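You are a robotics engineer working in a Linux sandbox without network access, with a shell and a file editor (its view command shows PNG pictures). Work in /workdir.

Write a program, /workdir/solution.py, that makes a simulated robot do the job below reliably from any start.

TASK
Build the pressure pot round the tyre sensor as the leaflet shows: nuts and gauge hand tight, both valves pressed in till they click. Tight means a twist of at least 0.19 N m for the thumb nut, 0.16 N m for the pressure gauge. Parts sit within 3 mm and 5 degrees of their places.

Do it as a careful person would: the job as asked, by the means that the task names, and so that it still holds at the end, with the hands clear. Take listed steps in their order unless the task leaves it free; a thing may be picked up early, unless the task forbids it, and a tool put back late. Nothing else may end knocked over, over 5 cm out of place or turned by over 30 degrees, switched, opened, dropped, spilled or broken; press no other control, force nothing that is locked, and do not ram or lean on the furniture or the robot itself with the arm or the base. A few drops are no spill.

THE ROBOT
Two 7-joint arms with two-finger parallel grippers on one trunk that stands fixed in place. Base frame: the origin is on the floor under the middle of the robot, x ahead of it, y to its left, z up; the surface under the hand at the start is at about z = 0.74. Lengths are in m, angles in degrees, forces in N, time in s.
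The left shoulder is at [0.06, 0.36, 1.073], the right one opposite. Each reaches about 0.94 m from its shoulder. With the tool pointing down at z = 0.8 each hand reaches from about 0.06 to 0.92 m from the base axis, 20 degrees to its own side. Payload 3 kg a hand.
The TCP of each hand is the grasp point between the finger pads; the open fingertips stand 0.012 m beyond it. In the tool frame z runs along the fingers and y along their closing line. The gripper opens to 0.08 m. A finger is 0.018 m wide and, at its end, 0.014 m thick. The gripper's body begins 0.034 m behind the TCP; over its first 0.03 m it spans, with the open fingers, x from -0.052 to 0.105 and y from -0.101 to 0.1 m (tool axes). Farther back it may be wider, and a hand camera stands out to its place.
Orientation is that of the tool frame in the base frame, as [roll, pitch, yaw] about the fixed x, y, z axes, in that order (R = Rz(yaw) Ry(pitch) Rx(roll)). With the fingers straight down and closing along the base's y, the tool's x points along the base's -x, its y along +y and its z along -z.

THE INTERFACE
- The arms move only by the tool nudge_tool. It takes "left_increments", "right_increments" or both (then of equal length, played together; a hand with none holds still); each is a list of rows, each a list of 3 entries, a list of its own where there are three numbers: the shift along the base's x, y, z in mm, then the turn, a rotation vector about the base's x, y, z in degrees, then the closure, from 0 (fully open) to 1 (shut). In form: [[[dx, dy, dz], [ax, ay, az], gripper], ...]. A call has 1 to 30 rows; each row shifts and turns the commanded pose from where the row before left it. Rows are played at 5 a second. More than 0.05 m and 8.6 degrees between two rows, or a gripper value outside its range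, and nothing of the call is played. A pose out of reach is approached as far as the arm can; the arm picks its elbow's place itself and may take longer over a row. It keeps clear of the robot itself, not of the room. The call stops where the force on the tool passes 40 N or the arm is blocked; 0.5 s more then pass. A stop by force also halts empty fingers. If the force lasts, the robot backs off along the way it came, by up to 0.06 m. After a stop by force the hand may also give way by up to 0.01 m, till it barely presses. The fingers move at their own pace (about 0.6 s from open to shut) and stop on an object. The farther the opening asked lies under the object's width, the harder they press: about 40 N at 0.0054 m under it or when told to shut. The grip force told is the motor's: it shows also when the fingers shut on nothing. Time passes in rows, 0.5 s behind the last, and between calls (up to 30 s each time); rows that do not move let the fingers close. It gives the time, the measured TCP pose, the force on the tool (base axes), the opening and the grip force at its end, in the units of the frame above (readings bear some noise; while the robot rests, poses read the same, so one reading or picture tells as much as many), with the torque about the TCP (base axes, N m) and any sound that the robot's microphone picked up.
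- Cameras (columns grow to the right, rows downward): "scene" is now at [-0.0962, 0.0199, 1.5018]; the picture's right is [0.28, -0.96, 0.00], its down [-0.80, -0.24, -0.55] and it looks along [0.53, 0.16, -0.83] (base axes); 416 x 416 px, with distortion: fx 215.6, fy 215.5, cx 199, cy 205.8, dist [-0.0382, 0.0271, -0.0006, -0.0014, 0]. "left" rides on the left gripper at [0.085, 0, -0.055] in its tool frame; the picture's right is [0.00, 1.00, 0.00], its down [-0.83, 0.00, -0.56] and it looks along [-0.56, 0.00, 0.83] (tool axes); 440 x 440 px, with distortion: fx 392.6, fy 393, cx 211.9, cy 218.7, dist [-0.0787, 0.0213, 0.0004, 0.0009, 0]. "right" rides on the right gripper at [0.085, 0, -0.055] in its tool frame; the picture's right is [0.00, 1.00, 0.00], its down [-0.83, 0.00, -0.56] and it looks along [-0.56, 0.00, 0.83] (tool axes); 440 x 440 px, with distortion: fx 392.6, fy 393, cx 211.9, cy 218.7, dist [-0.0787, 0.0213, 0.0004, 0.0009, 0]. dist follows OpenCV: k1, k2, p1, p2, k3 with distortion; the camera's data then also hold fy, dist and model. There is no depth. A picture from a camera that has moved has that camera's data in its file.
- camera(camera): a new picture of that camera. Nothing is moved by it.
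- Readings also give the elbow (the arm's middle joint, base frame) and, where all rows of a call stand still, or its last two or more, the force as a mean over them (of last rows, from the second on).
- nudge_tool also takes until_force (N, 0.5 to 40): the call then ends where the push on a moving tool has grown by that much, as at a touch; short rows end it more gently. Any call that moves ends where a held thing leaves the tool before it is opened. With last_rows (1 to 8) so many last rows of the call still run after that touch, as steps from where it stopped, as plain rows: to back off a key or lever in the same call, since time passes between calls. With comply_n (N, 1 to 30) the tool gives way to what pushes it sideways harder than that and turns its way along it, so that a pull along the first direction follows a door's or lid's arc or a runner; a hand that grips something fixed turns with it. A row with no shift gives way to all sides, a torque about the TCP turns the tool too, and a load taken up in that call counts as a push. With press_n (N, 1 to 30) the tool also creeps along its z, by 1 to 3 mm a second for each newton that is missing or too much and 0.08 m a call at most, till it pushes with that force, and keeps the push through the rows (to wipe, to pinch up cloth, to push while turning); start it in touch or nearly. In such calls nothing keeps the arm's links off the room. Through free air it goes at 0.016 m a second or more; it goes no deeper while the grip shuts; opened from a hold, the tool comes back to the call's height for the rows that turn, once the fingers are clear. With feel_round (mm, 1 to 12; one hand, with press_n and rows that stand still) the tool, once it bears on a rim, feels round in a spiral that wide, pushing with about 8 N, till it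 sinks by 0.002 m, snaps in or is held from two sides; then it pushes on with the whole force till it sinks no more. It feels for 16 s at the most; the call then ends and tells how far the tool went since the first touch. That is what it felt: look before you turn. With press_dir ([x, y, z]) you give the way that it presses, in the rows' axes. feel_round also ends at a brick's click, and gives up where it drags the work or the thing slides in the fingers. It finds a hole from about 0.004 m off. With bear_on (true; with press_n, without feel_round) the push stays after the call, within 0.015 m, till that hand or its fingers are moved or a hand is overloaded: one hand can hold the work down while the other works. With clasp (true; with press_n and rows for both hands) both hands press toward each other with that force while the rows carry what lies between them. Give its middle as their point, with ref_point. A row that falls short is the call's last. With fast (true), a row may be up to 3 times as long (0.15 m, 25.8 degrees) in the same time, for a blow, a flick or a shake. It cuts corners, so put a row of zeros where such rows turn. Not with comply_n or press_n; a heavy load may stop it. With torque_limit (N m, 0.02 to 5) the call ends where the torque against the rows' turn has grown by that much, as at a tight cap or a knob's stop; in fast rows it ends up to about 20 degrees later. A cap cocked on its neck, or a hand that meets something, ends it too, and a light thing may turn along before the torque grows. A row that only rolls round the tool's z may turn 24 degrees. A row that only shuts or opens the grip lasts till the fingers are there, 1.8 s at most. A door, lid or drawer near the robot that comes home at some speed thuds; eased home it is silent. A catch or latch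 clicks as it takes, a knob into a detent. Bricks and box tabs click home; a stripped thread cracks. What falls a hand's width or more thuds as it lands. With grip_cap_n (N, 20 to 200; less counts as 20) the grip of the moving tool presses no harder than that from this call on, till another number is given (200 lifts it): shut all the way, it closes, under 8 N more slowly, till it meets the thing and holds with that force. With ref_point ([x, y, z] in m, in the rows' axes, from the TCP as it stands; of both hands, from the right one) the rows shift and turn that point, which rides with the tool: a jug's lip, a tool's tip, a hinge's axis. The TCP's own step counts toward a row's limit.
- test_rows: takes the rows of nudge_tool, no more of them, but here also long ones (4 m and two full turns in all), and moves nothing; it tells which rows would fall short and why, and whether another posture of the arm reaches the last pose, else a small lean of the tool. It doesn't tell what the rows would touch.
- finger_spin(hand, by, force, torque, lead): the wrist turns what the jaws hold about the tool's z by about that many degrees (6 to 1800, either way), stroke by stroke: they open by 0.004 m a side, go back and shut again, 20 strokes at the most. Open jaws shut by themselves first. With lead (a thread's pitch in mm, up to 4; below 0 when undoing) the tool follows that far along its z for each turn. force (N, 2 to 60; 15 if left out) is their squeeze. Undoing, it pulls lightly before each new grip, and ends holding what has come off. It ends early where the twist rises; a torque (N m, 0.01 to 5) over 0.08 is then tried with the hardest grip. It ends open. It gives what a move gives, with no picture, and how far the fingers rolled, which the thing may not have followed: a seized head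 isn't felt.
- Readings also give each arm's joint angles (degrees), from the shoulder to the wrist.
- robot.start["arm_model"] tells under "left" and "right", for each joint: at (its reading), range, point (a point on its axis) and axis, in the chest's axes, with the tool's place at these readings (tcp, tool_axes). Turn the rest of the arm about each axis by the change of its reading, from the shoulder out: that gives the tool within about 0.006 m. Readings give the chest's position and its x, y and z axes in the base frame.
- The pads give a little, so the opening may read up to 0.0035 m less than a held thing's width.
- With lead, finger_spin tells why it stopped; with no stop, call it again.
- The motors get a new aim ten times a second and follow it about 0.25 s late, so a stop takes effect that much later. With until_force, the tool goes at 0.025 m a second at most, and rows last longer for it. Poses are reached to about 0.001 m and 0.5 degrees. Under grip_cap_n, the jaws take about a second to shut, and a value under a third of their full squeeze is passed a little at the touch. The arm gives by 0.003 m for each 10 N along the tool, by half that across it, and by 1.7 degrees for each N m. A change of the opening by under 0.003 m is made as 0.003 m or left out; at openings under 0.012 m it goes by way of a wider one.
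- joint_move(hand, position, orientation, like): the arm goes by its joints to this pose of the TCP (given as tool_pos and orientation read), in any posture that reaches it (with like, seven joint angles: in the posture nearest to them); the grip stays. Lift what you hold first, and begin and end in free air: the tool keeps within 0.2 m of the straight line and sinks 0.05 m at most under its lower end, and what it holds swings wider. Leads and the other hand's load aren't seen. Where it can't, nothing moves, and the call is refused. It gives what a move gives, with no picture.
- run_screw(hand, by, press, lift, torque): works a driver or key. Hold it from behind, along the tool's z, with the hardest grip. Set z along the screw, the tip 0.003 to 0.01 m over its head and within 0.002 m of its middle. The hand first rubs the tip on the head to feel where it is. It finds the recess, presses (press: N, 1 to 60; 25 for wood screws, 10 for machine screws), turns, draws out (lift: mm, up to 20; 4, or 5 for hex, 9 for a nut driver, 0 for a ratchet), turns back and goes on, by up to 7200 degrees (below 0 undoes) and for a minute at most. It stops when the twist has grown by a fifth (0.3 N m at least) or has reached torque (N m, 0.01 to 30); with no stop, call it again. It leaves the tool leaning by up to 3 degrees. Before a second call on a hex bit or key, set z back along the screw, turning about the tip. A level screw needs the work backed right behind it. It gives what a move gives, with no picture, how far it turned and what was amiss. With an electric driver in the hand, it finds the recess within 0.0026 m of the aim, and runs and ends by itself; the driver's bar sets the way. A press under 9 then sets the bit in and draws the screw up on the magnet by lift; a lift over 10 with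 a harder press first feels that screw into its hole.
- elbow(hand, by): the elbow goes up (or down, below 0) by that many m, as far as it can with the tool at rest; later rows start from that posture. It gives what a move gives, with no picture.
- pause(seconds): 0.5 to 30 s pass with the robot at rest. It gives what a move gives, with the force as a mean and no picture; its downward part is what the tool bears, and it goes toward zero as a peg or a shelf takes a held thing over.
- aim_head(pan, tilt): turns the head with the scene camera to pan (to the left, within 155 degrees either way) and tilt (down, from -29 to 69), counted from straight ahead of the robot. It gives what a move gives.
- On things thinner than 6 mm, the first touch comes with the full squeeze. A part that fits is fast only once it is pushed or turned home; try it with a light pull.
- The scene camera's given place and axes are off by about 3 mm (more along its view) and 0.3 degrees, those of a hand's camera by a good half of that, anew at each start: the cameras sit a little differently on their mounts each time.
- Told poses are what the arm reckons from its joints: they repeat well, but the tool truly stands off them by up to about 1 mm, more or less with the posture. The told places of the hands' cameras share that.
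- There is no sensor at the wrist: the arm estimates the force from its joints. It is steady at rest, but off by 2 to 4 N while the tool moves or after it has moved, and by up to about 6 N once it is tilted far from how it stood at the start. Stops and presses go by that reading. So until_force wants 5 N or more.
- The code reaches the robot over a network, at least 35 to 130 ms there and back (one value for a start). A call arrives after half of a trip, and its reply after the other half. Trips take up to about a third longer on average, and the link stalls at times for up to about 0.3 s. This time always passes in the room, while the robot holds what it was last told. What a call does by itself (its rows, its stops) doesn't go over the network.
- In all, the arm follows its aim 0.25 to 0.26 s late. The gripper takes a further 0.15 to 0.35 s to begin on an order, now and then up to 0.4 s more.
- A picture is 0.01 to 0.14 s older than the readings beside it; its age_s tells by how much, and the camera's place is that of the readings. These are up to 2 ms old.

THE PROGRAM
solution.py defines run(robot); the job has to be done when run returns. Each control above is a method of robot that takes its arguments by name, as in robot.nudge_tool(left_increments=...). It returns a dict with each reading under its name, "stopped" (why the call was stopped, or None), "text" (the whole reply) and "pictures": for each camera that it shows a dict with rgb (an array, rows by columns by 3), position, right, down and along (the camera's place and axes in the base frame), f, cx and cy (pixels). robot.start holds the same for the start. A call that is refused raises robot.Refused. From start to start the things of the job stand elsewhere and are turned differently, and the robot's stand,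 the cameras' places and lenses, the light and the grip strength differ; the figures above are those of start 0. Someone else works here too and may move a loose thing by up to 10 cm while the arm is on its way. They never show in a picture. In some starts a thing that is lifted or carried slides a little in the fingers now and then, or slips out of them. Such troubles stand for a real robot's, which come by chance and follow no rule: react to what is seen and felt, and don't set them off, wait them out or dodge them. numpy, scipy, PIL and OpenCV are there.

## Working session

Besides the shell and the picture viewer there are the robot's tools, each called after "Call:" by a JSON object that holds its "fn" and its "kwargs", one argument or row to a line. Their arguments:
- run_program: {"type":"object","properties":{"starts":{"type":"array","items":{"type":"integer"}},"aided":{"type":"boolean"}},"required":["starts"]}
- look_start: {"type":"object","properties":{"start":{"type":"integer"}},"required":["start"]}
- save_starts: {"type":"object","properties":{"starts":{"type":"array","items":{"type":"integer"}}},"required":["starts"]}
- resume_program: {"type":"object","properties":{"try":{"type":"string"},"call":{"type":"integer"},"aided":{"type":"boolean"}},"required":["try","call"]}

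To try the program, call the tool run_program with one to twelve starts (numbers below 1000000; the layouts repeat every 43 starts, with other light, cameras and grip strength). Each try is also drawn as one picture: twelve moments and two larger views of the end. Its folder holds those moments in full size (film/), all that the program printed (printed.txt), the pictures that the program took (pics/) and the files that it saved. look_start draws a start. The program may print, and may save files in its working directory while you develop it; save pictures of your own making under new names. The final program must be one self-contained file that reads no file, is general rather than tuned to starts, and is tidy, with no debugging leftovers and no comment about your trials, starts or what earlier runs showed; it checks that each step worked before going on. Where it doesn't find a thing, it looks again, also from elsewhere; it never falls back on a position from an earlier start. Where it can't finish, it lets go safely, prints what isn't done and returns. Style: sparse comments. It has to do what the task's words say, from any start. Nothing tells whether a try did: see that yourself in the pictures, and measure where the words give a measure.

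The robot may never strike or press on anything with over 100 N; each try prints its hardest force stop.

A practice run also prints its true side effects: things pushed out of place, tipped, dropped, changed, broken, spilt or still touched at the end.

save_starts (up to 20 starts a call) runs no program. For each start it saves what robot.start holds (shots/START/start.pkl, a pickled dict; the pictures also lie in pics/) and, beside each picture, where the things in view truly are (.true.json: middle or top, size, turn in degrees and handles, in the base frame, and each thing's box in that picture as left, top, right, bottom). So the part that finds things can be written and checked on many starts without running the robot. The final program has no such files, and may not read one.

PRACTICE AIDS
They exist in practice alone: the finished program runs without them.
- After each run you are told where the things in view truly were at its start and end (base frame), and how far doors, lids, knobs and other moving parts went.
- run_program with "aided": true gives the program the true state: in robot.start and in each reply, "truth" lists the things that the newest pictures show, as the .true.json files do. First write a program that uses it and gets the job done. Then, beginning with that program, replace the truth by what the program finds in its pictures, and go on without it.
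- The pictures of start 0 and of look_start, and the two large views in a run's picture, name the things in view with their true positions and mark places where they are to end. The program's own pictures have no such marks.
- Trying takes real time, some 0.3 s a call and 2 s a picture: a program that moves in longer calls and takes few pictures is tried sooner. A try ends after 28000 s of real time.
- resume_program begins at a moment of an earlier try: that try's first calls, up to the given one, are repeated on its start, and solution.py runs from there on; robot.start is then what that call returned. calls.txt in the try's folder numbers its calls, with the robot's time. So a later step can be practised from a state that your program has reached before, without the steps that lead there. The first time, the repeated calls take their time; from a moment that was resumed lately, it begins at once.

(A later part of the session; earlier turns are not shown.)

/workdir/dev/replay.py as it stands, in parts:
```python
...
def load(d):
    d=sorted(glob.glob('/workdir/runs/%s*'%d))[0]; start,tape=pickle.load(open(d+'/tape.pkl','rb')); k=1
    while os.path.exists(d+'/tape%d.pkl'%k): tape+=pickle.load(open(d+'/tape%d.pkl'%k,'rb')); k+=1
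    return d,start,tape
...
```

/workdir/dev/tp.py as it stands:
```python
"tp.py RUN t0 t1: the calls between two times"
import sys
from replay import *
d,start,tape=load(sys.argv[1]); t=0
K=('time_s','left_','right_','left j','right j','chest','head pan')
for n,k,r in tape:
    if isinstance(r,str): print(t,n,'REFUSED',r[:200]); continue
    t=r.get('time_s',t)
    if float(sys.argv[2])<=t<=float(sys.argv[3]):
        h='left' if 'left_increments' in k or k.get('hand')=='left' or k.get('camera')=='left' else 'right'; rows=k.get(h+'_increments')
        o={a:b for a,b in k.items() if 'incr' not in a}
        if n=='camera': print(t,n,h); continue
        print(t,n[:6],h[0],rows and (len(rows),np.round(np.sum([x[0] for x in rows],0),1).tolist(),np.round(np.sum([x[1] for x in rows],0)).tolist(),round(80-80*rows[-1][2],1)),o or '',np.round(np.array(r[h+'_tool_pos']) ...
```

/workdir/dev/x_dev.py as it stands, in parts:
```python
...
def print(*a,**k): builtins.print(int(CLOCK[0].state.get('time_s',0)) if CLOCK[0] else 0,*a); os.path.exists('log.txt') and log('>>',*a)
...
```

```bash
cd /workdir; for s in 31 18 38; do echo == $s; grep -n "wring\|heard\|spin\|pull\|>>" runs/039_start$s/log.txt | cut -c1-200 | sed 's/stops so far.*N |//'; done
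```

```text
== 31
25: 218 heard snap
32: 274 heard thud
33: 274 >> filler valve: the filler valve slipped out of the fingers
51: 371 heard snap
58: 400 >> sensor: the sensor slipped out of the fingers
154: 721 heard thud
155: 721 >> washer: the washer slipped out of the fingers
164: 752 >> washer: the base is not where it was
197: 862 pull 5.6 5.7 [-3.0, -3.6, 0.1]
198: 926 spin [0.8, -0.7, 19.7] [0.4, -0.1, -0.2] fingers rolled: 920.0 | strokes: 6
199: 990 spin [1.0, -0.4, 18.1] [-0.3, -1.3, 0.7] fingers rolled: 900.0 | strokes: 6
200:1016 spin [1.4, -0.2, 17.9] [0.5, -0.9, -1.5] fingers rolled: 101.0 | strokes: 3 | stopped: the twist at the wrist rose to the torque asked for
208:1056 heard thud
209:1056 >> nut: the nut slipped out of the fingers
225:1112 pull 5.3 5.3 [-1.2, -0.4, 0.1]
226:1177 spin [-0.0, 0.6, 19.1] [0.1, -0.8, 0.5] fingers rolled: 940.0 | strokes: 6
227:1239 spin [-0.1, 0.7, 17.8] [0.5, -1.0, 0.8] fingers rolled: 900.0 | strokes: 6
228:1265 spin [-1.3, 0.7, 17.6] [0.6, -1.9, -0.2] fingers rolled: 101.0 | strokes: 3 | stopped: the twist at the wrist rose to the torque asked for
239:1322 >> nut: the left hand did not get there: None
242:1328 >> nut: the left hand finds no way there
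260:1392 pull 5.0 5.0 [0.1, 0.0, -2.0]
261:1456 spin [0.4, -0.7, 18.9] [-0.7, -0.9, -0.7] fingers rolled: 920.0 | strokes: 6
262:1520 spin [0.5, -0.7, 17.1] [0.5, -0.4, -0.8] fingers rolled: 900.0 | strokes: 6
263:1547 spin [0.6, -0.3, 17.1] [-0.1, -0.1, -0.5] fingers rolled: 149.0 | strokes: 3 | stopped: the twist at the wrist rose to the torque asked for
268:1570 wring 0.52 0.62 [-0.2, -0.8, -0.8] TRUE d=[2.2, -0.6, -0.0] tilt 0/0 yaw 65.0 z 0.85
269:1575 >> nut: tightened with 0.52 N m
272:1587 wring 0.27 0.41 [0.8, -1.4, 0.0] TRUE d=[1.5, -0.1, -0.5] tilt 0/0 yaw -84.0 z 0.85
273:1591 wring 0.1 0.29 [-1.4, -0.5, -1.9] TRUE d=[1.5, -0.1, -0.5] tilt 0/0 yaw -84.0 z 0.85
274:1596 wring 0.42 0.5 [-0.3, -1.1, 0.3] TRUE d=[1.5, -0.1, -0.5] tilt 0/0 yaw -101.0 z 0.85
275:1601 >> nut: tightened with 0.42 N m
278:1613 wring 0.12 0.25 [-0.5, -0.9, -0.1] TRUE d=[1.0, 0.4, -0.7] tilt 0/0 yaw 32.0 z 0.85
279:1617 wring 0.33 0.4 [-1.7, -1.5, 0.0] TRUE d=[1.0, 0.4, -0.7] tilt 0/0 yaw 10.0 z 0.85
280:1622 >> nut: tightened with 0.33 N m
295:1662 pull 3.2 3.1 [3.7, 3.4, -4.0]
296:1737 spin [0.9, 0.3, 34.6] [-0.2, 0.0, -1.0] fingers rolled: 799.0 | strokes: 7 | stopped: the twist at the wrist rose to the torque asked for
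301:1758 wring 0.28 0.41 [-1.5, -1.7, -0.5] TRUE d=[0.7, -0.1, -0.5] tilt 0/0 yaw 134.0 z 0.87
302:1762 >> gauge: tightened with 0.28 N m
304:1775 wring 0.27 0.44 [0.0, -0.7, 0.0] TRUE d=[1.0, 0.0, -0.6] tilt 0/0 yaw 65.0 z 0.85
305:1779 >> nut: tightened with 0.27 N m
307:1793 wring 0.07 0.34 [0.6, -0.4, -0.9] TRUE d=[1.2, 0.3, -0.6] tilt 0/0 yaw -101.0 z 0.85
310:1801 >> Stopped: the nut has not come tight.
311:1805 >> The pot is built.
== 18
28: 207 heard snap
58: 422 heard snap
194: 912 pull 6.0 6.0 [-0.1, 2.0, 0.9]
195: 977 spin [0.3, -1.1, 20.2] [-0.4, -0.6, 0.5]  fingers rolled: 920.0 | strokes: 6
196:1042 spin [-0.2, -1.1, 18.9] [-0.6, 0.2, 0.0]  fingers rolled: 900.0 | strokes: 6
197:1068 spin [1.6, -0.6, 17.7] [0.2, 0.0, -0.2]  fingers rolled: 125.0 | strokes: 3 | stopped: the twist at the wrist rose to the torque asked for
215:1131 pull 4.7 4.7 [-5.3, 0.1, 0.5]
216:1195 spin [0.1, 1.0, 22.4] [0.1, -0.9, -0.8]  fingers rolled: 940.0 | strokes: 6
217:1259 spin [-0.5, 0.1, 20.7] [-1.0, -1.5, -0.2]  fingers rolled: 890.0 | strokes: 6
218:1287 spin [-0.3, 0.2, 21.3] [-0.7, -0.3, -1.7]  fingers rolled: 101.0 | strokes: 3 | stopped: the twist at the wrist rose to the torque asked for
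240:1375 pull 5.9 6.0 [-2.2, 0.9, -0.5]
241:1439 spin [0.3, -0.3, 19.6] [-1.3, 1.2, 1.2]  fingers rolled: 940.0 | strokes: 6
242:1502 spin [-0.1, -0.5, 17.5] [0.1, -0.3, 0.5]  fingers rolled: 900.0 | strokes: 6
243:1526 spin [0.3, -0.1, 17.3] [-0.2, 0.7, -0.1]  fingers rolled: 64.0 | strokes: 3 | stopped: the twist at the wrist rose to the torque asked for
248:1551 wring 0.47 0.63 [-0.4, 0.6, 0.9] TRUE d=[0.7, -0.5, -1.0] tilt 0/0 yaw -115.0 z 0.85
249:1555 >> nut: tightened with 0.47 N m
252:1569 wring 0.27 0.21 [-1.0, -0.4, -0.2] TRUE d=[0.7, -0.0, -0.6] tilt 0/0 yaw -8.0 z 0.85
253:1574 wring 0.47 0.62 [-0.1, 0.8, 1.6] TRUE d=[0.7, -0.0, -0.6] tilt 0/0 yaw -10.0 z 0.85
254:1578 >> nut: tightened with 0.47 N m
257:1592 wring 0.4 0.46 [-0.5, 0.9, -0.8] TRUE d=[0.7, -0.7, -0.8] tilt 0/0 yaw -135.0 z 0.85
258:1596 >> nut: tightened with 0.40 N m
273:1632 pull 2.9 2.9 [-6.5, -3.4, 2.9]
274:1711 spin [-0.4, -0.1, 35.7] [-1.1, -0.7, -0.1]  fingers rolled: 795.0 | strokes: 7 | stopped: the twist at the wrist rose to the torque asked for
279:1732 wring 0.23 0.35 [0.1, 0.1, -0.7] TRUE d=[0.3, -0.6, 0.2] tilt 0/0 yaw 54.0 z 0.87
280:1737 wring 1.03 1.13 [-0.5, 0.2, -0.5] TRUE d=[0.3, -0.6, 0.2] tilt 0/0 yaw 51.0 z 0.87
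281:1741 >> gauge: tightened with 1.03 N m
283:1756 wring 0.35 0.53 [-0.5, -0.1, -0.3] TRUE d=[-0.6, -0.8, -0.3] tilt 0/0 yaw -115.0 z 0.85
284:1761 >> nut: tightened with 0.35 N m
286:1776 wring 0.01 0.06 [-0.1, -1.2, 0.3] TRUE d=[-0.1, 0.0, -0.4] tilt 0/0 yaw -10.0 z 0.85
287:1780 wring -0.17 -0.15 [-0.6, 0.4, 0.8] TRUE d=[-0.1, 0.0, -0.4] tilt 0/0 yaw -10.0 z 0.85
288:1784 wring 0.31 0.41 [-0.3, 0.3, -0.2] TRUE d=[-0.1, 0.0, -0.4] tilt 0/0 yaw -10.0 z 0.85
289:1789 >> nut: tightened with 0.31 N m
291:1801 wring 0.31 0.38 [-0.5, -1.0, -0.1] TRUE d=[-0.1, -0.9, -0.8] tilt 0/0 yaw -140.0 z 0.85
292:1806 >> nut: tightened with 0.31 N m
293:1810 >> The pot is built.
== 38
9:  93 heard thud
10:  93 >> safety valve: the safety valve slipped out of the fingers
29: 200 heard snap
52: 334 heard snap
187: 875 pull 4.9 4.9 [4.7, -0.2, 0.6]
188: 939 spin [0.7, 0.3, 20.7] [0.8, -0.4, 0.2] fingers rolled: 910.0 | strokes: 6
189:1003 spin [0.2, 0.1, 19.1] [0.1, -0.4, 0.9] fingers rolled: 900.0 | strokes: 6
190:1029 spin [-0.3, 0.2, 19.1] [-1.0, -0.8, 1.0] fingers rolled: 125.0 | strokes: 3 | stopped: the twist at the wrist rose to the torque asked for
209:1089 pull 5.1 5.1 [0.6, -2.4, 0.6]
210:1153 spin [-0.1, -0.2, 19.0] [0.9, -0.6, -0.3] fingers rolled: 920.0 | strokes: 6
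211:1217 spin [0.0, 0.1, 16.8] [-0.3, 0.3, -0.2] fingers rolled: 900.0 | strokes: 6
212:1242 spin [1.4, 0.6, 16.0] [-0.6, 0.5, 0.5] fingers rolled: 101.0 | strokes: 3 | stopped: the twist at the wrist rose to the torque asked for
229:1295 pull 5.6 5.6 [-1.1, -4.4, -0.5]
230:1358 spin [0.5, 1.0, 19.1] [-0.4, -0.4, 0.8] fingers rolled: 930.0 | strokes: 6
231:1423 spin [0.6, 1.1, 16.7] [0.7, -0.4, 0.1] fingers rolled: 900.0 | strokes: 6
232:1446 spin [0.8, 0.8, 16.5] [-0.4, 0.7, 0.4] fingers rolled: 64.0 | strokes: 3 | stopped: the twist at the wrist rose to the torque asked for
237:1475 wring 0.31 0.47 [-0.5, -0.9, 1.3] TRUE d=[0.3, -1.2, -0.9] tilt 0/0 yaw -151.0 z 0.85
238:1480 >> nut: tightened with 0.31 N m
241:1491 wring -0.03 0.14 [-0.8, -0.3, -0.9] TRUE d=[0.7, -0.9, -0.1] tilt 0/0 yaw -179.0 z 0.85
242:1496 wring 0.32 0.47 [-0.4, 0.2, 0.3] TRUE d=[0.7, -0.9, -0.1] tilt 0/0 yaw 175.0 z 0.85
243:1501 >> nut: tightened with 0.32 N m
246:1514 wring 0.19 0.31 [-0.1, 0.0, 0.1] TRUE d=[-0.3, -1.1, -0.3] tilt 0/0 yaw -17.0 z 0.85
247:1519 wring 0.44 0.59 [-0.7, -0.9, 0.1] TRUE d=[-0.3, -1.1, -0.3] tilt 0/0 yaw -39.0 z 0.85
248:1523 >> nut: tightened with 0.44 N m
263:1569 pull 2.7 2.7 [-0.2, 0.3, -0.8]
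264:1645 spin [0.4, 1.0, 36.5] [0.2, -0.7, 0.2] fingers rolled: 820.0 | strokes: 7 | stopped: the twist at the wrist rose to the torque asked for
269:1668 wring 0.32 0.27 [-0.4, -0.1, -0.5] TRUE d=[-0.0, -0.3, -0.7] tilt 0/0 yaw -28.0 z 0.87
270:1673 >> gauge: tightened with 0.32 N m
272:1691 wring 0.32 0.54 [-0.8, -0.2, 1.4] TRUE d=[-0.1, -0.8, -1.1] tilt 0/0 yaw -156.0 z 0.85
273:1696 >> nut: tightened with 0.32 N m
275:1709 wring 0.33 0.5 [0.7, -1.4, 0.9] TRUE d=[0.3, -1.1, -0.1] tilt 0/0 yaw 173.0 z 0.85
276:1714 >> nut: tightened with 0.33 N m
279:1730 wring 0.34 0.46 [-1.3, -1.5, 0.7] TRUE d=[-0.1, -0.4, -0.0] tilt 0/0 yaw -40.0 z 0.85
280:1734 >> nut: tightened with 0.34 N m
281:1738 >> The pot is built.
```

```bash
cd /workdir; cut -c1-190 runs/039_start37/log.txt | grep -v "base 0\.\|versus" | head -150
```

```text
  29 leaflet 1.0 [739.0, 149.6, 740.0, 0.0, 0.0, 5.2] [737.0, 158.6, 0.0, 0.0, 0.0, 4.6]
  53 STEP 0 safety valve
  67 measure safety valve 0.89 0.67 [427.1, -152.1, 757.6, 25.6, -77.9, -9.5]
  72 confirm 0.91 1.2 0.73
  82 fetched left 4.9 open 18.3 [7.3, 0.0, 36.8, -0.0, -104.0, -0.0]
  86 heard thud
  86 jump [49.0, 9.0, 8.0, 111.0, -1.0, 60.0, 56.0] [37.0, 19.0, 24.0, 108.0, -39.0, 125.0, -25.0] [-73.4, 7.6, -205.5, 59.1, -57.7, -74.6] heard: thud | stopped (left hand): the held thing 
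  89 grip 0.23 [-0.0, -0.0, 0.0, 0.0, 0.0, 0.0] 0.0
  91 grip 0.37 [0.4, 0.0, 0.5, -0.0, 0.3, -0.0] 0.0
  97 lower False [0.2, 0.4, 3.4] [-3.2, 2.3, 1.6]
 116 feel the left tool went since the first touch: [0.0004, -0.0003, 0.0001]
 116 depth -12.6
 125 lean 0.12 [-0.8, -0.3, 0.0] [0.1, 0.2, 5.3, 1.4, 0.3, 0.0]
 125 >> safety valve: the safety valve does not stand in its socket
 125 TROUBLE press_home < see_through
 143 measure safety valve 0.0 0.36 [443.3, 93.3, 766.0, -0.5, -6.4, -89.9]
 185 measure safety valve 0.77 0.57 [373.8, -126.0, 788.8, 22.8, 176.3, -0.5]
 185 restage inf 10.5 [373.8, -126.0, 788.8, 24.3, 176.1, -0.5]
 213 confirm 0.68 0.7 0.59
 229 jump [-7.0, -12.0, 55.0, 138.0, -70.0, 30.0, -72.0] [-9.0, -12.0, 57.0, 138.0, -70.0, 30.0, -72.0] [0.4, -0.3, 0.6, -0.2, -0.2, 0.1] 
 232 grip 0.8 [0.4, -0.1, -0.3, -0.1, -5.0, 0.0] 18.0
 248 elbow 30.2 [34.0, 31.0, 31.0, 139.0, -111.0, 66.0, -21.0] [39.0, 29.0, 25.0, 139.0, -110.0, 63.0, -21.0] [-0.9, 0.6, -0.8, -0.1, 0.2, 0.0]
 257 elbow 34.1 [6.0, -47.0, -19.0, 156.0, -14.0, 70.0, -2.0] [-1.0, -46.0, -12.0, 157.0, -9.0, 69.0, -6.0] [-0.3, 0.2, 1.0, 0.1, 0.1, -0.1]
 263 measure safety valve 0.84 0.72 [372.6, -24.1, 757.2, -4.4, 84.3, -4.4]
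 272 confirm 0.92 1.4 0.76
 282 fetched right 4.1 open 18.5 [7.0, 0.0, 32.7, -0.0, -111.0, -0.0]
 284 heard thud
 284 >> safety valve: the safety valve slipped out of the fingers
 284 TROUBLE play < follow < swing_over < travel < bring
 316 measure safety valve 0.88 0.6 [432.0, -30.2, 758.7, 24.3, -80.4, -12.0]
 321 confirm 0.87 1.1 0.71
 331 fetched left 4.8 open 18.3 [7.3, 0.0, 36.8, -0.0, -104.0, -0.0]
 337 jump [37.0, 20.0, 23.0, 108.0, -39.0, 125.0, -24.0] [37.0, 19.0, 24.0, 108.0, -39.0, 125.0, -25.0] [-0.5, 0.1, -0.0, 0.3, 0.0, -0.2] 
 339 grip 0.77 [-1.0, -0.0, 0.7, 0.0, -0.6, 0.0] 18.3
 340 grip 0.79 [-0.1, 0.0, 0.1, -0.0, -0.3, -0.0] 18.3
 346 lower True [0.4, 0.4, 8.4] [-3.1, 2.1, 2.6]
 364 feel the left tool went since the first touch: [0.0001, -0.0012, -0.0045]
 364 depth 3.5
 368 short [-1.9, -2.9, 1.6, -0.4, -0.1, 0.6] None
 373 lean 0.58 [0.7, -1.5, 0.0] [-0.1, -0.1, 4.7, -1.2, 2.4, -0.0]
 380 touch [1.4, -1.8, 6.9] [-0.6, -1.0, 0.9]
 385 heard snap
 385 push 2 17.3 6 [0.7, 0.1, 1.7] [2.5, 0.2, 13.4]
 388 STEP 1 filler valve
 400 measure filler valve 0.84 0.69 [481.9, -234.9, 759.0, -78.1, 42.3, -1.6]
 400 restage inf 11.2 [481.9, -234.9, 759.0, -46.5, 79.7, 47.5]
 431 elbow 25.5 [33.0, 50.0, 24.0, 83.0, -17.0, 52.0, -91.0] [39.0, 48.0, 15.0, 83.0, -8.0, 51.0, -95.0] [0.6, -0.4, -0.2, 0.0, -0.1, 0.4]
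 433 confirm 0.92 0.9 0.67
 442 >> filler valve: the filler valve slipped out of the fingers
 442 TROUBLE play < follow < line < take < fetch
 480 measure filler valve 0.86 0.67 [467.4, -239.6, 759.9, -55.9, 70.6, 6.8]
 480 restage inf 10.0 [467.4, -239.6, 759.9, -33.4, 85.4, 33.4]
 517 confirm 0.91 0.0 0.68
 529 >> filler valve: the filler valve slipped out of the fingers
 529 TROUBLE play < follow < travel < set_down < fetch
 564 measure filler valve 0.89 0.66 [437.2, -198.8, 760.1, 47.0, 77.6, -7.3]
 564 restage 10.9 8.7 [437.2, -198.8, 760.1, 28.3, 87.3, -28.0]
 587 confirm 0.91 0.0 0.71
 600 grip 0.57 [-0.5, -0.1, 0.0, 0.0, 0.9, -0.1] 6.2
 619 measure filler valve 0.87 0.67 [380.5, -3.2, 760.3, 47.2, 82.1, -46.1]
 627 confirm 0.89 1.6 0.68
 636 fetched left 6.3 open 16.5 [7.9, 0.0, 30.0, -0.0, -111.0, -0.0]
 637 elbow 31.5 [29.0, 33.0, 22.0, 117.0, -19.0, 55.0, -176.0] [34.0, 32.0, 17.0, 117.0, -15.0, 54.0, -179.0] [0.5, 1.4, 0.2, 0.2, 0.0, 0.1]
 647 jump [9.0, -26.0, -9.0, 160.0, 82.0, 62.0, 50.0] [10.0, -27.0, -10.0, 160.0, 82.0, 61.0, 51.0] [0.4, -0.5, -0.2, 0.2, -0.0, 0.1] 
 649 grip 0.67 [0.2, -0.2, -0.3, -0.1, 0.1, -0.4] 16.5
 650 grip 0.66 [0.1, 0.0, -0.1, 0.0, 0.0, 0.0] 16.5
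 655 lower True [-0.3, 0.4, 11.0] [6.3, -1.9, 1.5]
 666 feel the left tool went since the first touch: [0.0008, -0.0002, -0.0054] | stopped in row 1 (left hand): it sank and bears again, or is held from two sides; the commanded pose is now t
 666 depth 3.9
 682 lean 0.72 [2.8, -1.6, 0.0] [0.0, 0.0, 5.5, 2.8, -2.8, -0.0]
 690 touch [3.8, -1.7, 6.8] [1.2, -1.2, 0.9]
 695 heard snap
 695 push 2 17.2 6 [0.4, 0.2, 1.4] [3.0, -2.4, 11.2]
 698 STEP 2 sensor
 712 short [-10.7, -2.4, 1.9, -2.8, 6.7, 6.0] None
 713 short [-10.8, -2.4, 1.7, -2.9, 6.3, 5.5] None
 714 short [-10.7, -2.4, 1.7, -2.9, 6.3, 5.5] None
 714 >> sensor: the right hand did not get there: None
 714 TROUBLE follow < travel < look < two_views < measure
 715 short [-0.7, -1.7, 29.7, 0.0, 0.0, -0.0] None
 715 >> sensor: the right hand did not get there: None
 715 TROUBLE follow < line < lift_clear < recover < see_through
 715 short [-0.7, -1.6, 29.6, 0.0, 0.0, -0.0] None
 715 >> sensor: the right hand did not get there: None
 715 TROUBLE follow < line < lift_clear < recover < see_through
 716 short [-0.7, -1.6, 29.6, 0.0, 0.0, -0.0] None
 716 >> sensor: the right hand did not get there: None
 716 TROUBLE follow < line < lift_clear < recover < see_through
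 717 short [-0.7, -1.6, 29.6, 0.0, 0.0, -0.0] None
 717 >> sensor: the right hand did not get there: None
 717 TROUBLE follow < line < lift_clear < recover < see_through
 718 short [-0.7, -1.6, 29.6, 0.0, 0.0, -0.0] None
 718 >> sensor: the right hand did not get there: None
 718 TROUBLE follow < line < lift_clear < recover < see_through
 718 >> Stopped: the sensor could not be fitted.
 719 short [-0.7, -1.6, 29.6, 0.0, 0.0, -0.0] None
 723 >> Not done: sensor, seal, tube, seal, lid, washer, washer, washer, nut, nut, nut, nut (tightening), nut (tightening), nut (tightening), gauge, gauge (tightening).
```

```bash
cd /workdir/dev; grep -l crack ../runs/*/log.txt ../runs/*/printed.txt ../runs/*/calls.txt 2>/dev/null | head; python3 tp.py 039_start37 696 724 | cut -c1-420; cat > /tmp/t10.py <<'EOF'
import sys; sys.path.insert(0,'/workdir/dev')
from replay import *
d,start,tape=load('039_start37')
for n,a,r in tape:
    if isinstance(r,dict) and 705<r.get('time_s',0)<715.2: print(r['time_s'],r['right_joint angles'],r['right_elbow'],r['left_tool_pos'],r['left_joint angles'],r['left_elbow'])
EOF
python3 /tmp/t10.py
```

```text
697.4 nudge_ l (5, [0.8, -0.6, 33.7], [0.0, -0.0, 0.0], 0.0)  [440.3, 206.9, 857.6] F [0.3, -1.7, -0.2] Tz -0.2 w 0.0 24.5 
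698.8 nudge_ l (1, [0.0, 0.0, 0.0], [0.0, 0.0, 0.0], 80.0)  [440.3, 206.8, 857.6] F [0.3, -1.7, 0.0] Tz -0.21 w 79.6 0.0 
704.7 nudge_ l (24, [-81.1, 234.0, 221.8], [-0.0, -0.0, 195.0], 80.0)  [358.4, 438.6, 1079.1] F [0.5, -2.7, -0.3] Tz 0.07 w 79.6 0.1 
709.4 nudge_ r (20, [43.0, 733.1, -228.3], [10.0, 34.0, -28.0], 80.0)  [402.5, 294.6, 852.3] F [1.3, -1.8, 0.2] Tz -0.24 w 80.1 0.0 
709.4 camera right
712.5 nudge_ r (7, [-59.1, 19.6, 5.0], [-11.0, -39.0, 28.0], 80.0)  [354.7, 310.3, 855.8] F [0.7, 0.4, -0.6] Tz -0.18 w 80.1 0.2 right hand out of reach, approached as far as the arm can: row 7 (row 7: the arm would meet the other arm; short by 0.009 m and 7.0 degrees)
713.3 nudge_ r (3, [-10.9, 2.4, 0.9], [-3.0, -7.0, 6.0], 80.0)  [354.7, 310.3, 856.0] F [1.1, -0.2, -0.3] Tz -0.22 w 80.1 0.0 right hand out of reach, approached as far as the arm can: row 1 (row 1: the arm would meet the other arm; short by 0.003 m and 3.0 degrees)
714.1 nudge_ r (3, [-10.9, 2.4, 0.7], [-3.0, -6.0, 5.0], 80.0)  [354.6, 310.3, 856.0] F [1.1, -0.2, -0.3] Tz -0.23 w 80.1 0.0 right hand out of reach, approached as far as the arm can: row 1 (row 1: the arm would meet the other arm; short by 0.004 m and 3.0 degrees)
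715.0 nudge_ r (4, [0.0, 0.0, 31.0], [-0.0, -0.0, -0.0], 80.0)  [354.6, 310.2, 857.2] F [1.1, -0.3, -0.3] Tz -0.25 w 80.1 0.1 right hand out of reach, approached as far as the arm can: row 1 (row 1: the arm would meet the other arm; short by 0.006 m and 0.0 degrees)
715.8 nudge_ r (4, [0.0, 0.0, 29.8], [-0.0, -0.0, -0.0], 80.0)  [354.6, 310.2, 857.3] F [1.0, -0.4, -0.3] Tz -0.23 w 80.1 0.0 right hand out of reach, approached as far as the arm can: row 1 (row 1: the arm would meet the other arm; short by 0.007 m and 0.0 degrees)
716.7 nudge_ r (4, [0.0, 0.0, 29.7], [-0.0, -0.0, -0.0], 80.0)  [354.6, 310.2, 857.3] F [1.1, -0.3, -0.3] Tz -0.26 w 80.1 0.0 right hand out of reach, approached as far as the arm can: row 1 (row 1: the arm would meet the other arm; short by 0.007 m and 0.0 degrees)
717.5 nudge_ r (4, [0.0, 0.0, 29.7], [-0.0, -0.0, -0.0], 80.0)  [354.6, 310.2, 857.3] F [1.1, -0.4, -0.3] Tz -0.25 w 80.1 0.0 right hand out of reach, approached as far as the arm can: row 1 (row 1: the arm would meet the other arm; short by 0.007 m and 0.0 degrees)
718.4 nudge_ r (4, [0.0, 0.0, 29.7], [-0.0, -0.0, -0.0], 80.0)  [354.6, 310.2, 857.3] F [1.0, -0.3, -0.3] Tz -0.24 w 80.1 0.1 right hand out of reach, approached as far as the arm can: row 1 (row 1: the arm would meet the other arm; short by 0.007 m and 0.0 degrees)
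719.2 nudge_ r (4, [0.0, 0.0, 29.7], [-0.0, -0.0, -0.0], 80.0)  [354.6, 310.2, 857.3] F [1.1, -0.4, -0.2] Tz -0.25 w 80.1 0.0 right hand out of reach, approached as far as the arm can: row 1 (row 1: the arm would meet the other arm; short by 0.007 m and 0.0 degrees)
723.9 nudge_ r (20, [5.4, -750.2, 222.7], [-3.0, -1.0, 5.0], 80.0)  [360.3, -439.6, 1079.5] F [1.2, -0.3, 0.1] Tz -0.16 w 80.1 0.0 
709.4 [34.3, 57.0, 30.8, 74.4, 9.7, 57.8, 77.9] [0.2869, -0.154, 1.1861] [0.3589, 0.4388, 1.0791] [-30.1, -46.4, 13.7, 157.1, 10.7, 68.7, -24.5] [-0.08, 0.2561, 1.3489]
712.5 [51.4, 47.7, 18.6, 82.3, -14.2, 50.3, 78.8] [0.2178, -0.12, 1.228] [0.3589, 0.4389, 1.079] [-30.1, -46.4, 13.6, 157.1, 10.7, 68.7, -24.5] [-0.08, 0.2561, 1.3489]
713.3 [51.5, 47.5, 18.5, 82.6, -14.6, 49.9, 78.6] [0.2171, -0.1202, 1.2291] [0.3589, 0.4389, 1.0789] [-30.1, -46.3, 13.6, 157.1, 10.7, 68.7, -24.5] [-0.08, 0.2561, 1.3489]
714.1 [51.5, 47.5, 18.5, 82.6, -14.6, 49.9, 78.6] [0.2171, -0.1202, 1.2291] [0.3589, 0.4389, 1.079] [-30.1, -46.4, 13.6, 157.1, 10.7, 68.7, -24.5] [-0.08, 0.2561, 1.3489]
715.0 [51.5, 47.4, 18.5, 82.6, -14.6, 50.0, 78.6] [0.2171, -0.1202, 1.2291] [0.3589, 0.439, 1.0789] [-30.1, -46.4, 13.6, 157.1, 10.7, 68.7, -24.5] [-0.08, 0.2561, 1.3489]
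```

View /workdir/runs/039_start37/film.png

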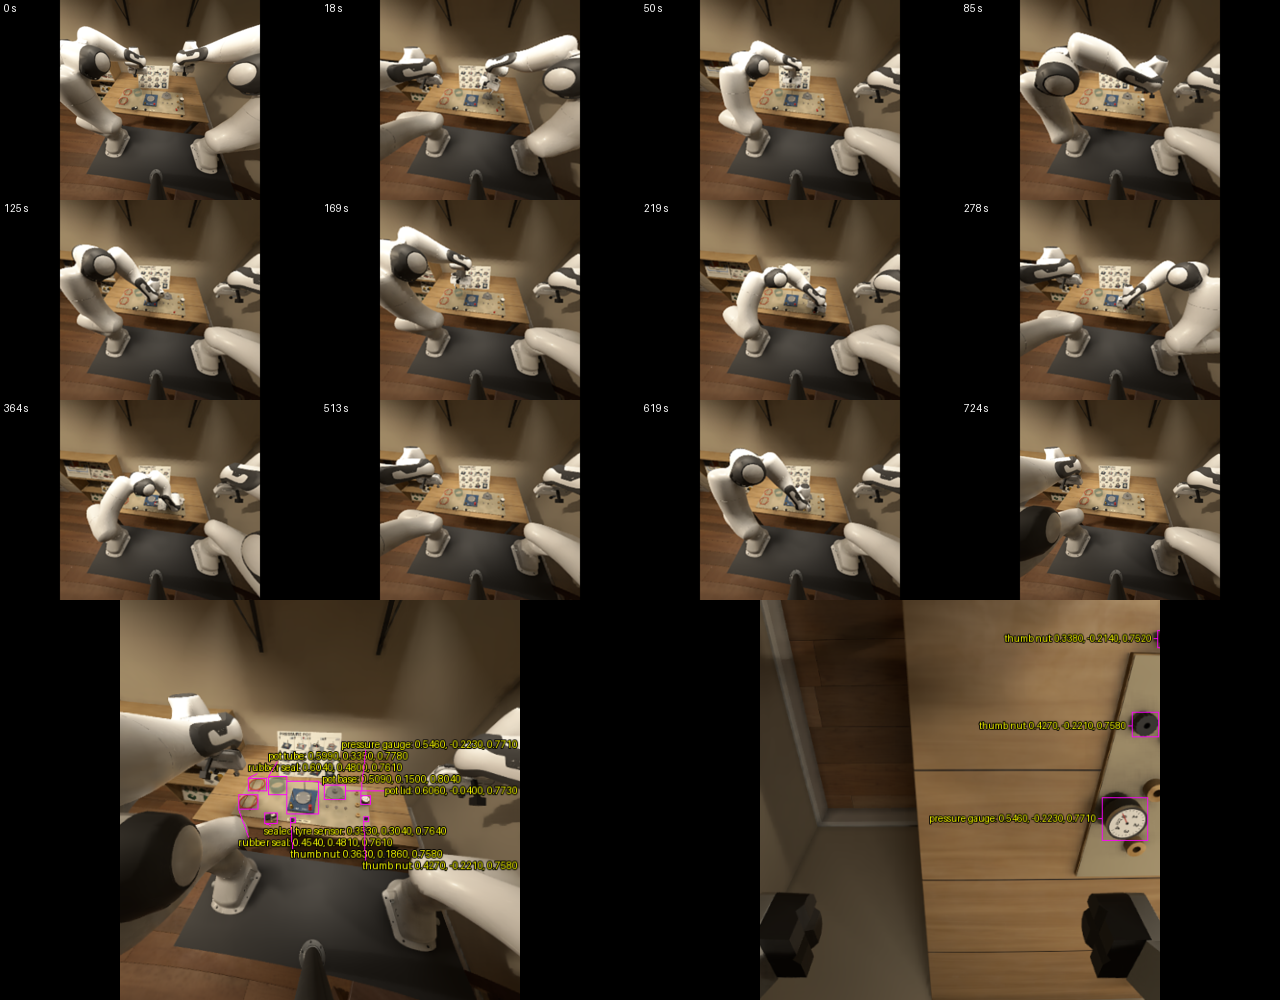

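```bash
cd /workdir/dev; sed -n '140,175p;200,262p' ../runs/039_start31/log.txt | cut -c1-200 | grep -v versus; python3 tp.py 039_start31 1305 1345 | cut -c1-330
```

```text
 684 grip 0.53 [-1.4, 0.2, 0.5, 3.3, -2.7, 0.0] 16.7
 684 base 0.58 [-0.1, -0.2, 0.7, 0.0, -0.0, 0.2]
 685 grip 0.55 [-0.8, 0.0, 0.7, 0.5, -1.0, 0.0] 16.7
 685 base 0.56 [0.3, 0.1, 0.0, -0.0, -0.0, -0.1]
 691 lower True [-0.1, -0.2, 13.7] [-0.6, -1.2, -0.3]
 694 feel the right tool went since the first touch: [-0.001, 0.0012, -0.0075] | stopped in row 1 (right hand): it sank and bears again, or is held from two sides; the commanded pose is now the measur
 695 lower False [2.2, 0.7, 5.2] [-0.2, -0.9, 3.2]
 704 base 0.62 [0.0, 0.1, -0.2, -0.0, -0.2, -0.1]
 704 inspect 0.58 [0.2, 0.8, -0.3, -1.8, 0.1, -0.0] TRUE d=[0.2, -0.3, -0.6] tilt 0/1 yaw -69.0 z 0.841
 704 STEP 9 washer
 709 measure washer 0.81 0.76 [480.6, -169.8, 757.2, 0.5, 0.4, 0.0]
 711 confirm 0.61 0.0 0.61
 719 fetched right 2.6 open 16.9 [0.0, 0.0, 7.5, 0.0, 180.0, 0.0]
 721 heard thud
 721 >> washer: the washer slipped out of the fingers
 721 TROUBLE play < follow < travel < bring < put_on_rods
 732 base 0.63 [0.1, 0.3, -0.6, 0.0, 0.0, 0.1]
 737 measure washer 0.83 0.88 [560.6, -148.6, 749.9, -0.2, -0.1, 0.0]
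 739 confirm 0.81 0.6 0.86
 748 fetched right 7.8 open 16.0 [0.0, 0.0, 12.6, 0.0, 180.0, 0.0]
 752 grip 0.54 [-0.2, -0.3, 0.5, -1.6, 0.8, 0.0] 16.0
 752 base 0.4 [0.4, -1.6, 0.8, -0.1, -0.1, -0.1]
 752 >> washer: the base is not where it was
 752 TROUBLE survey_grip < bring < put_on_rods < see_through
 757 base 0.52 [0.0, -1.2, -0.3, -0.2, -0.1, -0.1]
 761 grip 0.58 [0.1, -0.1, 0.0, 0.3, -0.3, 0.0] 16.0
 773 measure washer 0.8 0.76 [589.5, 13.4, 749.6, -0.6, -0.2, 29.3]
 775 elbow 36.6 [12.0, 40.0, 24.0, 104.0, -16.0, 39.0, -76.0] [20.0, 38.0, 15.0, 105.0, -7.0, 38.0, -83.0] [0.2, -0.6, 0.8, 0.4, 0.0, 0.7]
 776 confirm 0.87 0.6 0.92
 786 fetched right 8.2 open 16.0 [0.0, 0.0, 12.6, 0.0, 180.0, 0.0]
 790 grip 0.57 [-0.2, -0.2, -0.2, -1.1, 0.4, -0.0] 16.0
 790 base 0.51 [-0.1, 0.5, 0.7, 0.0, 0.1, -0.3]
 791 grip 0.51 [-0.0, -0.1, -0.0, -0.7, 0.2, 0.0] 16.0
1016 spin [1.4, -0.2, 17.9] [0.5, -0.9, -1.5] fingers rolled: 101.0 | strokes: 3 | stopped: the twist at the wrist rose to the torque asked for
1024 base 0.61 [0.8, -0.5, 0.4, -0.2, 0.0, -0.1]
1024 inspect 0.54 [0.7, -0.3, 0.6, 1.8, -3.1, -0.0] TRUE d=[0.4, -0.4, 0.2] tilt 0/3 yaw 75.0 z 0.85
1024 STEP 11 nut
1031 measure nut 0.81 0.46 [375.4, -186.2, 750.5, -0.7, -2.0, 0.0]
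1045 confirm 0.84 1.4 0.46
1053 fetched left 3.0 open 24.8 [0.0, 0.0, 17.0, 0.0, 180.0, 0.0]
1056 heard thud
1056 >> nut: the nut slipped out of the fingers
1056 TROUBLE play < follow < travel < bring < start_thread
1071 base 0.63 [-0.9, -1.6, -0.3, 0.0, 0.2, 0.1]
1077 measure nut 0.84 0.58 [386.6, -149.8, 750.2, -0.3, -1.2, 0.1]
1082 confirm 0.88 0.5 0.42
1090 fetched left 1.9 open 24.3 [0.0, 0.0, 17.0, 0.0, 180.0, 0.0]
1098 grip 0.46 [0.2, -0.0, -0.8, 0.1, -0.1, 0.0] 24.3
1098 base 0.59 [0.5, 0.1, -0.1, -0.0, 0.1, 0.2]
1099 grip 0.49 [0.2, 0.0, -0.1, 0.1, 0.3, -0.0] 24.3
1099 base 0.63 [-0.2, 0.2, -0.2, 0.0, 0.1, -0.1]
1105 lower True [-0.1, 0.8, 6.3] [0.4, -0.2, 0.2]
1106 roll [-0.1, 0.9, 6.0] [-2.5, 1.8, 4.0] 23.4
1108 roll [0.2, 0.9, 5.8] [-1.9, 2.9, 6.1] 23.4
1109 roll [0.2, 0.5, 5.4] [-2.7, 3.1, 3.6] 23.4
1110 roll [0.1, 0.3, 5.3] [-3.3, 2.4, 4.3] 23.4
1112 pull 5.3 5.3 [-1.2, -0.4, 0.1]
1177 spin [-0.0, 0.6, 19.1] [0.1, -0.8, 0.5] fingers rolled: 940.0 | strokes: 6
1239 spin [-0.1, 0.7, 17.8] [0.5, -1.0, 0.8] fingers rolled: 900.0 | strokes: 6
1265 spin [-1.3, 0.7, 17.6] [0.6, -1.9, -0.2] fingers rolled: 101.0 | strokes: 3 | stopped: the twist at the wrist rose to the torque asked for
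1273 base 0.66 [0.1, -0.5, -0.2, 0.0, -0.1, -0.2]
1273 inspect 0.56 [0.5, 1.0, 0.7, 1.4, -2.3, 0.0] TRUE d=[-1.0, 0.2, -0.3] tilt 0/2 yaw -67.0 z 0.85
1273 STEP 12 nut
1287 measure nut 0.74 0.62 [344.6, -261.5, 750.7, 10.5, -92.1, -11.2]
1287 restage inf 9.8 [344.6, -261.5, 750.7, -129.7, 0.9, 124.1]
1301 jump [-10.0, -59.0, -8.0, 164.0, -7.0, 75.0, -12.0] [-9.0, -59.0, -8.0, 164.0, -7.0, 75.0, -12.0] [-0.8, -0.1, 0.0, -0.0, 0.0, -0.0] 
1308 confirm 0.65 1.7 0.28
1320 elbow 37.1 [46.0, 48.0, 26.0, 97.0, -56.0, 44.0, -75.0] [52.0, 46.0, 18.0, 97.0, -49.0, 40.0, -78.0] [0.0, -0.8, -1.1, 0.0, 0.2, -0.1]
1322 short [-12.5, 0.1, 40.3, -0.0, -0.1, 0.0] None
1322 >> nut: the left hand did not get there: None
1322 TROUBLE follow < swing_over < travel < set_down < fetch
1326 base 0.63 [-0.3, -0.0, -0.1, -0.1, -0.0, 0.0]
1328 >> nut: the left hand finds no way there
1328 TROUBLE swing_over < travel < bring < start_thread < screw_on
1335 base 0.66 [0.3, -0.3, 0.1, 0.0, -0.1, -0.0]
1340 jump [24.0, -29.0, -7.0, 165.0, 90.0, 64.0, -134.0] [25.0, -29.0, -7.0, 165.0, 90.0, 64.0, -134.0] [0.2, -0.5, -0.3, -0.1, -0.1, 0.0] 
1342 grip 0.59 [-1.5, 0.0, 1.6, -0.0, -3.5, 0.1] 23.2
1359 measure nut 0.73 0.56 [421.5, 96.6, 839.5, 0.4, 0.6, -90.1]
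1365 confirm 0.86 0.9 0.55
1374 fetched right 1.7 open 24.8 [0.0, 0.0, 17.0, 0.0, 180.0, 0.0]
1378 grip 0.25 [-0.6, 0.0, -0.3, -0.2, 2.3, 0.0] 23.9
1378 base 0.52 [-0.4, 2.2, 0.2, 0.1, 0.1, -0.3]
1379 grip 0.26 [0.1, -0.0, -0.1, -0.3, -0.2, 0.0] 23.9
1379 base 0.51 [-0.3, 0.1, -0.4, 0.1, 0.0, 0.1]
1385 lower True [0.6, -0.4, 6.8] [-2.4, -2.7, 1.1]
1387 roll [1.2, -0.2, 6.2] [-3.0, -3.0, 2.7] 23.4
1388 roll [1.4, -0.4, 6.0] [-4.7, -3.3, 5.7] 23.4
1389 roll [1.2, -1.0, 5.4] [-4.5, -2.6, 5.1] 23.4
1391 roll [0.7, -1.3, 5.0] [-2.3, -4.3, 6.7] 23.4
1392 pull 5.0 5.0 [0.1, 0.0, -2.0]
1456 spin [0.4, -0.7, 18.9] [-0.7, -0.9, -0.7] fingers rolled: 920.0 | strokes: 6
1520 spin [0.5, -0.7, 17.1] [0.5, -0.4, -0.8] fingers rolled: 900.0 | strokes: 6
1308.8 nudge_ l (23, [-40.9, -701.2, -280.6], [27.0, -18.0, -178.0], 80.0)  [320.8, -259.9, 800.8] F [-0.4, -2.4, -0.7] Tz -0.03 w 79.6 0.1 
1308.8 camera left
1311.0 nudge_ l (1, [0.0, 0.0, 0.0], [0.0, 0.0, 0.0], 39.2)  [319.4, -260.3, 799.8] F [-0.9, -2.1, -0.4] Tz 0.03 w 39.6 0.0 
1311.7 nudge_ l (1, [2.1, 0.0, -7.4], [-0.0, -0.0, 0.0], 39.2)  [321.7, -260.5, 792.6] F [-0.7, -2.2, 0.7] Tz -0.06 w 39.6 0.0 
1314.3 nudge_ l (10, [11.3, -0.1, -35.2], [0.0, -0.0, 0.0], 39.2) {'until_force': 9} [332.3, -260.8, 757.3] F [-0.3, -1.6, -0.5] Tz 0.06 w 39.6 0.0 
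1315.1 nudge_ l (1, [0.2, -0.4, -0.4], [0.0, 0.0, -0.0], 39.2)  [332.4, -260.7, 757.4] F [0.0, -1.4, -0.4] Tz 0.05 w 39.6 0.0 
1315.8 nudge_ l (1, [0.1, -0.4, -0.4], [-0.0, -0.0, -0.0], 39.2)  [332.6, -261.1, 756.9] F [-0.9, -2.0, 0.4] Tz -0.12 w 39.6 0.1 
1317.2 nudge_ l (1, [0.0, 0.0, 0.0], [-0.0, -0.0, -0.0], 0.0) {'grip_cap_n': 200} [332.8, -261.1, 756.9] F [-1.2, -2.0, 0.7] Tz -0.2 w 23.4 42.8 
1318.7 nudge_ l (4, [0.0, 0.0, 30.0], [-0.0, -0.0, 0.0], 0.0)  [332.8, -261.2, 786.5] F [-0.8, -2.3, -0.9] Tz -0.02 w 23.4 42.9 
1320.0 elbow l None {'hand': 'left', 'by': 0.037083456540617364} [332.5, -261.3, 787.0] F [-0.8, -2.3, -0.7] Tz -0.09 w 23.4 43.1 
1322.4 nudge_ l (10, [0.0, 0.0, 273.0], [0.0, -0.0, 0.0], 0.0)  [333.1, -261.4, 1017.8] F [-1.1, -2.2, -1.4] Tz -0.03 w 23.4 42.9 left hand out of reach, approached as far as the arm can: row 9 (row 9: the arm would meet the other arm; short by 0.015 m and 0.0 degrees)
1324.8 nudge_ l (8, [50.9, 301.7, -85.1], [5.0, -16.0, 30.0], 0.0)  [383.9, 41.5, 932.5] F [-1.7, -2.2, 1.3] Tz -0.06 w 23.4 43.3 
1324.8 camera left
1326.7 nudge_ l (5, [93.0, 53.7, -10.5], [-20.0, 34.0, -0.0], 0.0)  [477.1, 93.8, 922.1] F [-0.1, -1.4, -0.2] Tz -0.2 w 23.2 43.0 
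1326.7 camera left
1328.9 nudge_ l (5, [0.0, 0.0, 137.7], [0.0, -0.0, 0.0], 0.0)  [477.3, 94.6, 1060.3] F [1.2, -0.8, -0.3] Tz -0.03 w 23.2 43.1 
1333.8 nudge_ l (7, [-79.0, -68.2, -127.6], [29.0, -28.0, 28.0], 0.0)  [397.8, 25.6, 932.5] F [-1.2, -1.9, 0.7] Tz -0.12 w 23.2 43.2 
1333.8 camera left
1335.7 nudge_ l (5, [53.7, 93.0, -10.5], [-34.0, 20.0, 0.0], 0.0)  [451.9, 119.2, 922.0] F [0.2, -2.0, -0.5] Tz -0.03 w 23.2 42.8 
1335.7 camera left
1338.0 nudge_ l (5, [0.0, 0.0, 137.8], [-0.0, -0.0, 0.0], 0.0)  [451.2, 119.1, 1060.8] F [0.4, -0.8, 0.0] Tz -0.14 w 23.2 42.9 
1340.7 joint_ l None {'hand': 'left', 'position': [0.3597791890373917, 0.10394878299741706, 1.06], 'like': [24.640025176657343, -29.085686291840478, -7.2278520936167014, 164.5378061873727, 89.82459719306209, 64.08141804163684, -133.7442942449236], 'orientation': [180.0, 75.00000000000001, 89.99999999999996]} [359.3, 104.3, 1059.
1342.3 nudge_ l (5, [60.5, -0.4, -189.2], [0.0, 0.0, -0.0], 0.0)  [420.1, 104.0, 871.1] F [-2.5, 0.5, -1.2] Tz 0.37 w 23.2 43.4 
1342.3 camera left
1343.4 nudge_ l (1, [-0.0, 2.0, -14.9], [4.0, 0.0, -0.0], 0.0)  [420.0, 105.5, 855.8] F [-1.9, -0.2, -1.7] Tz 0.23 w 23.2 42.8 
```

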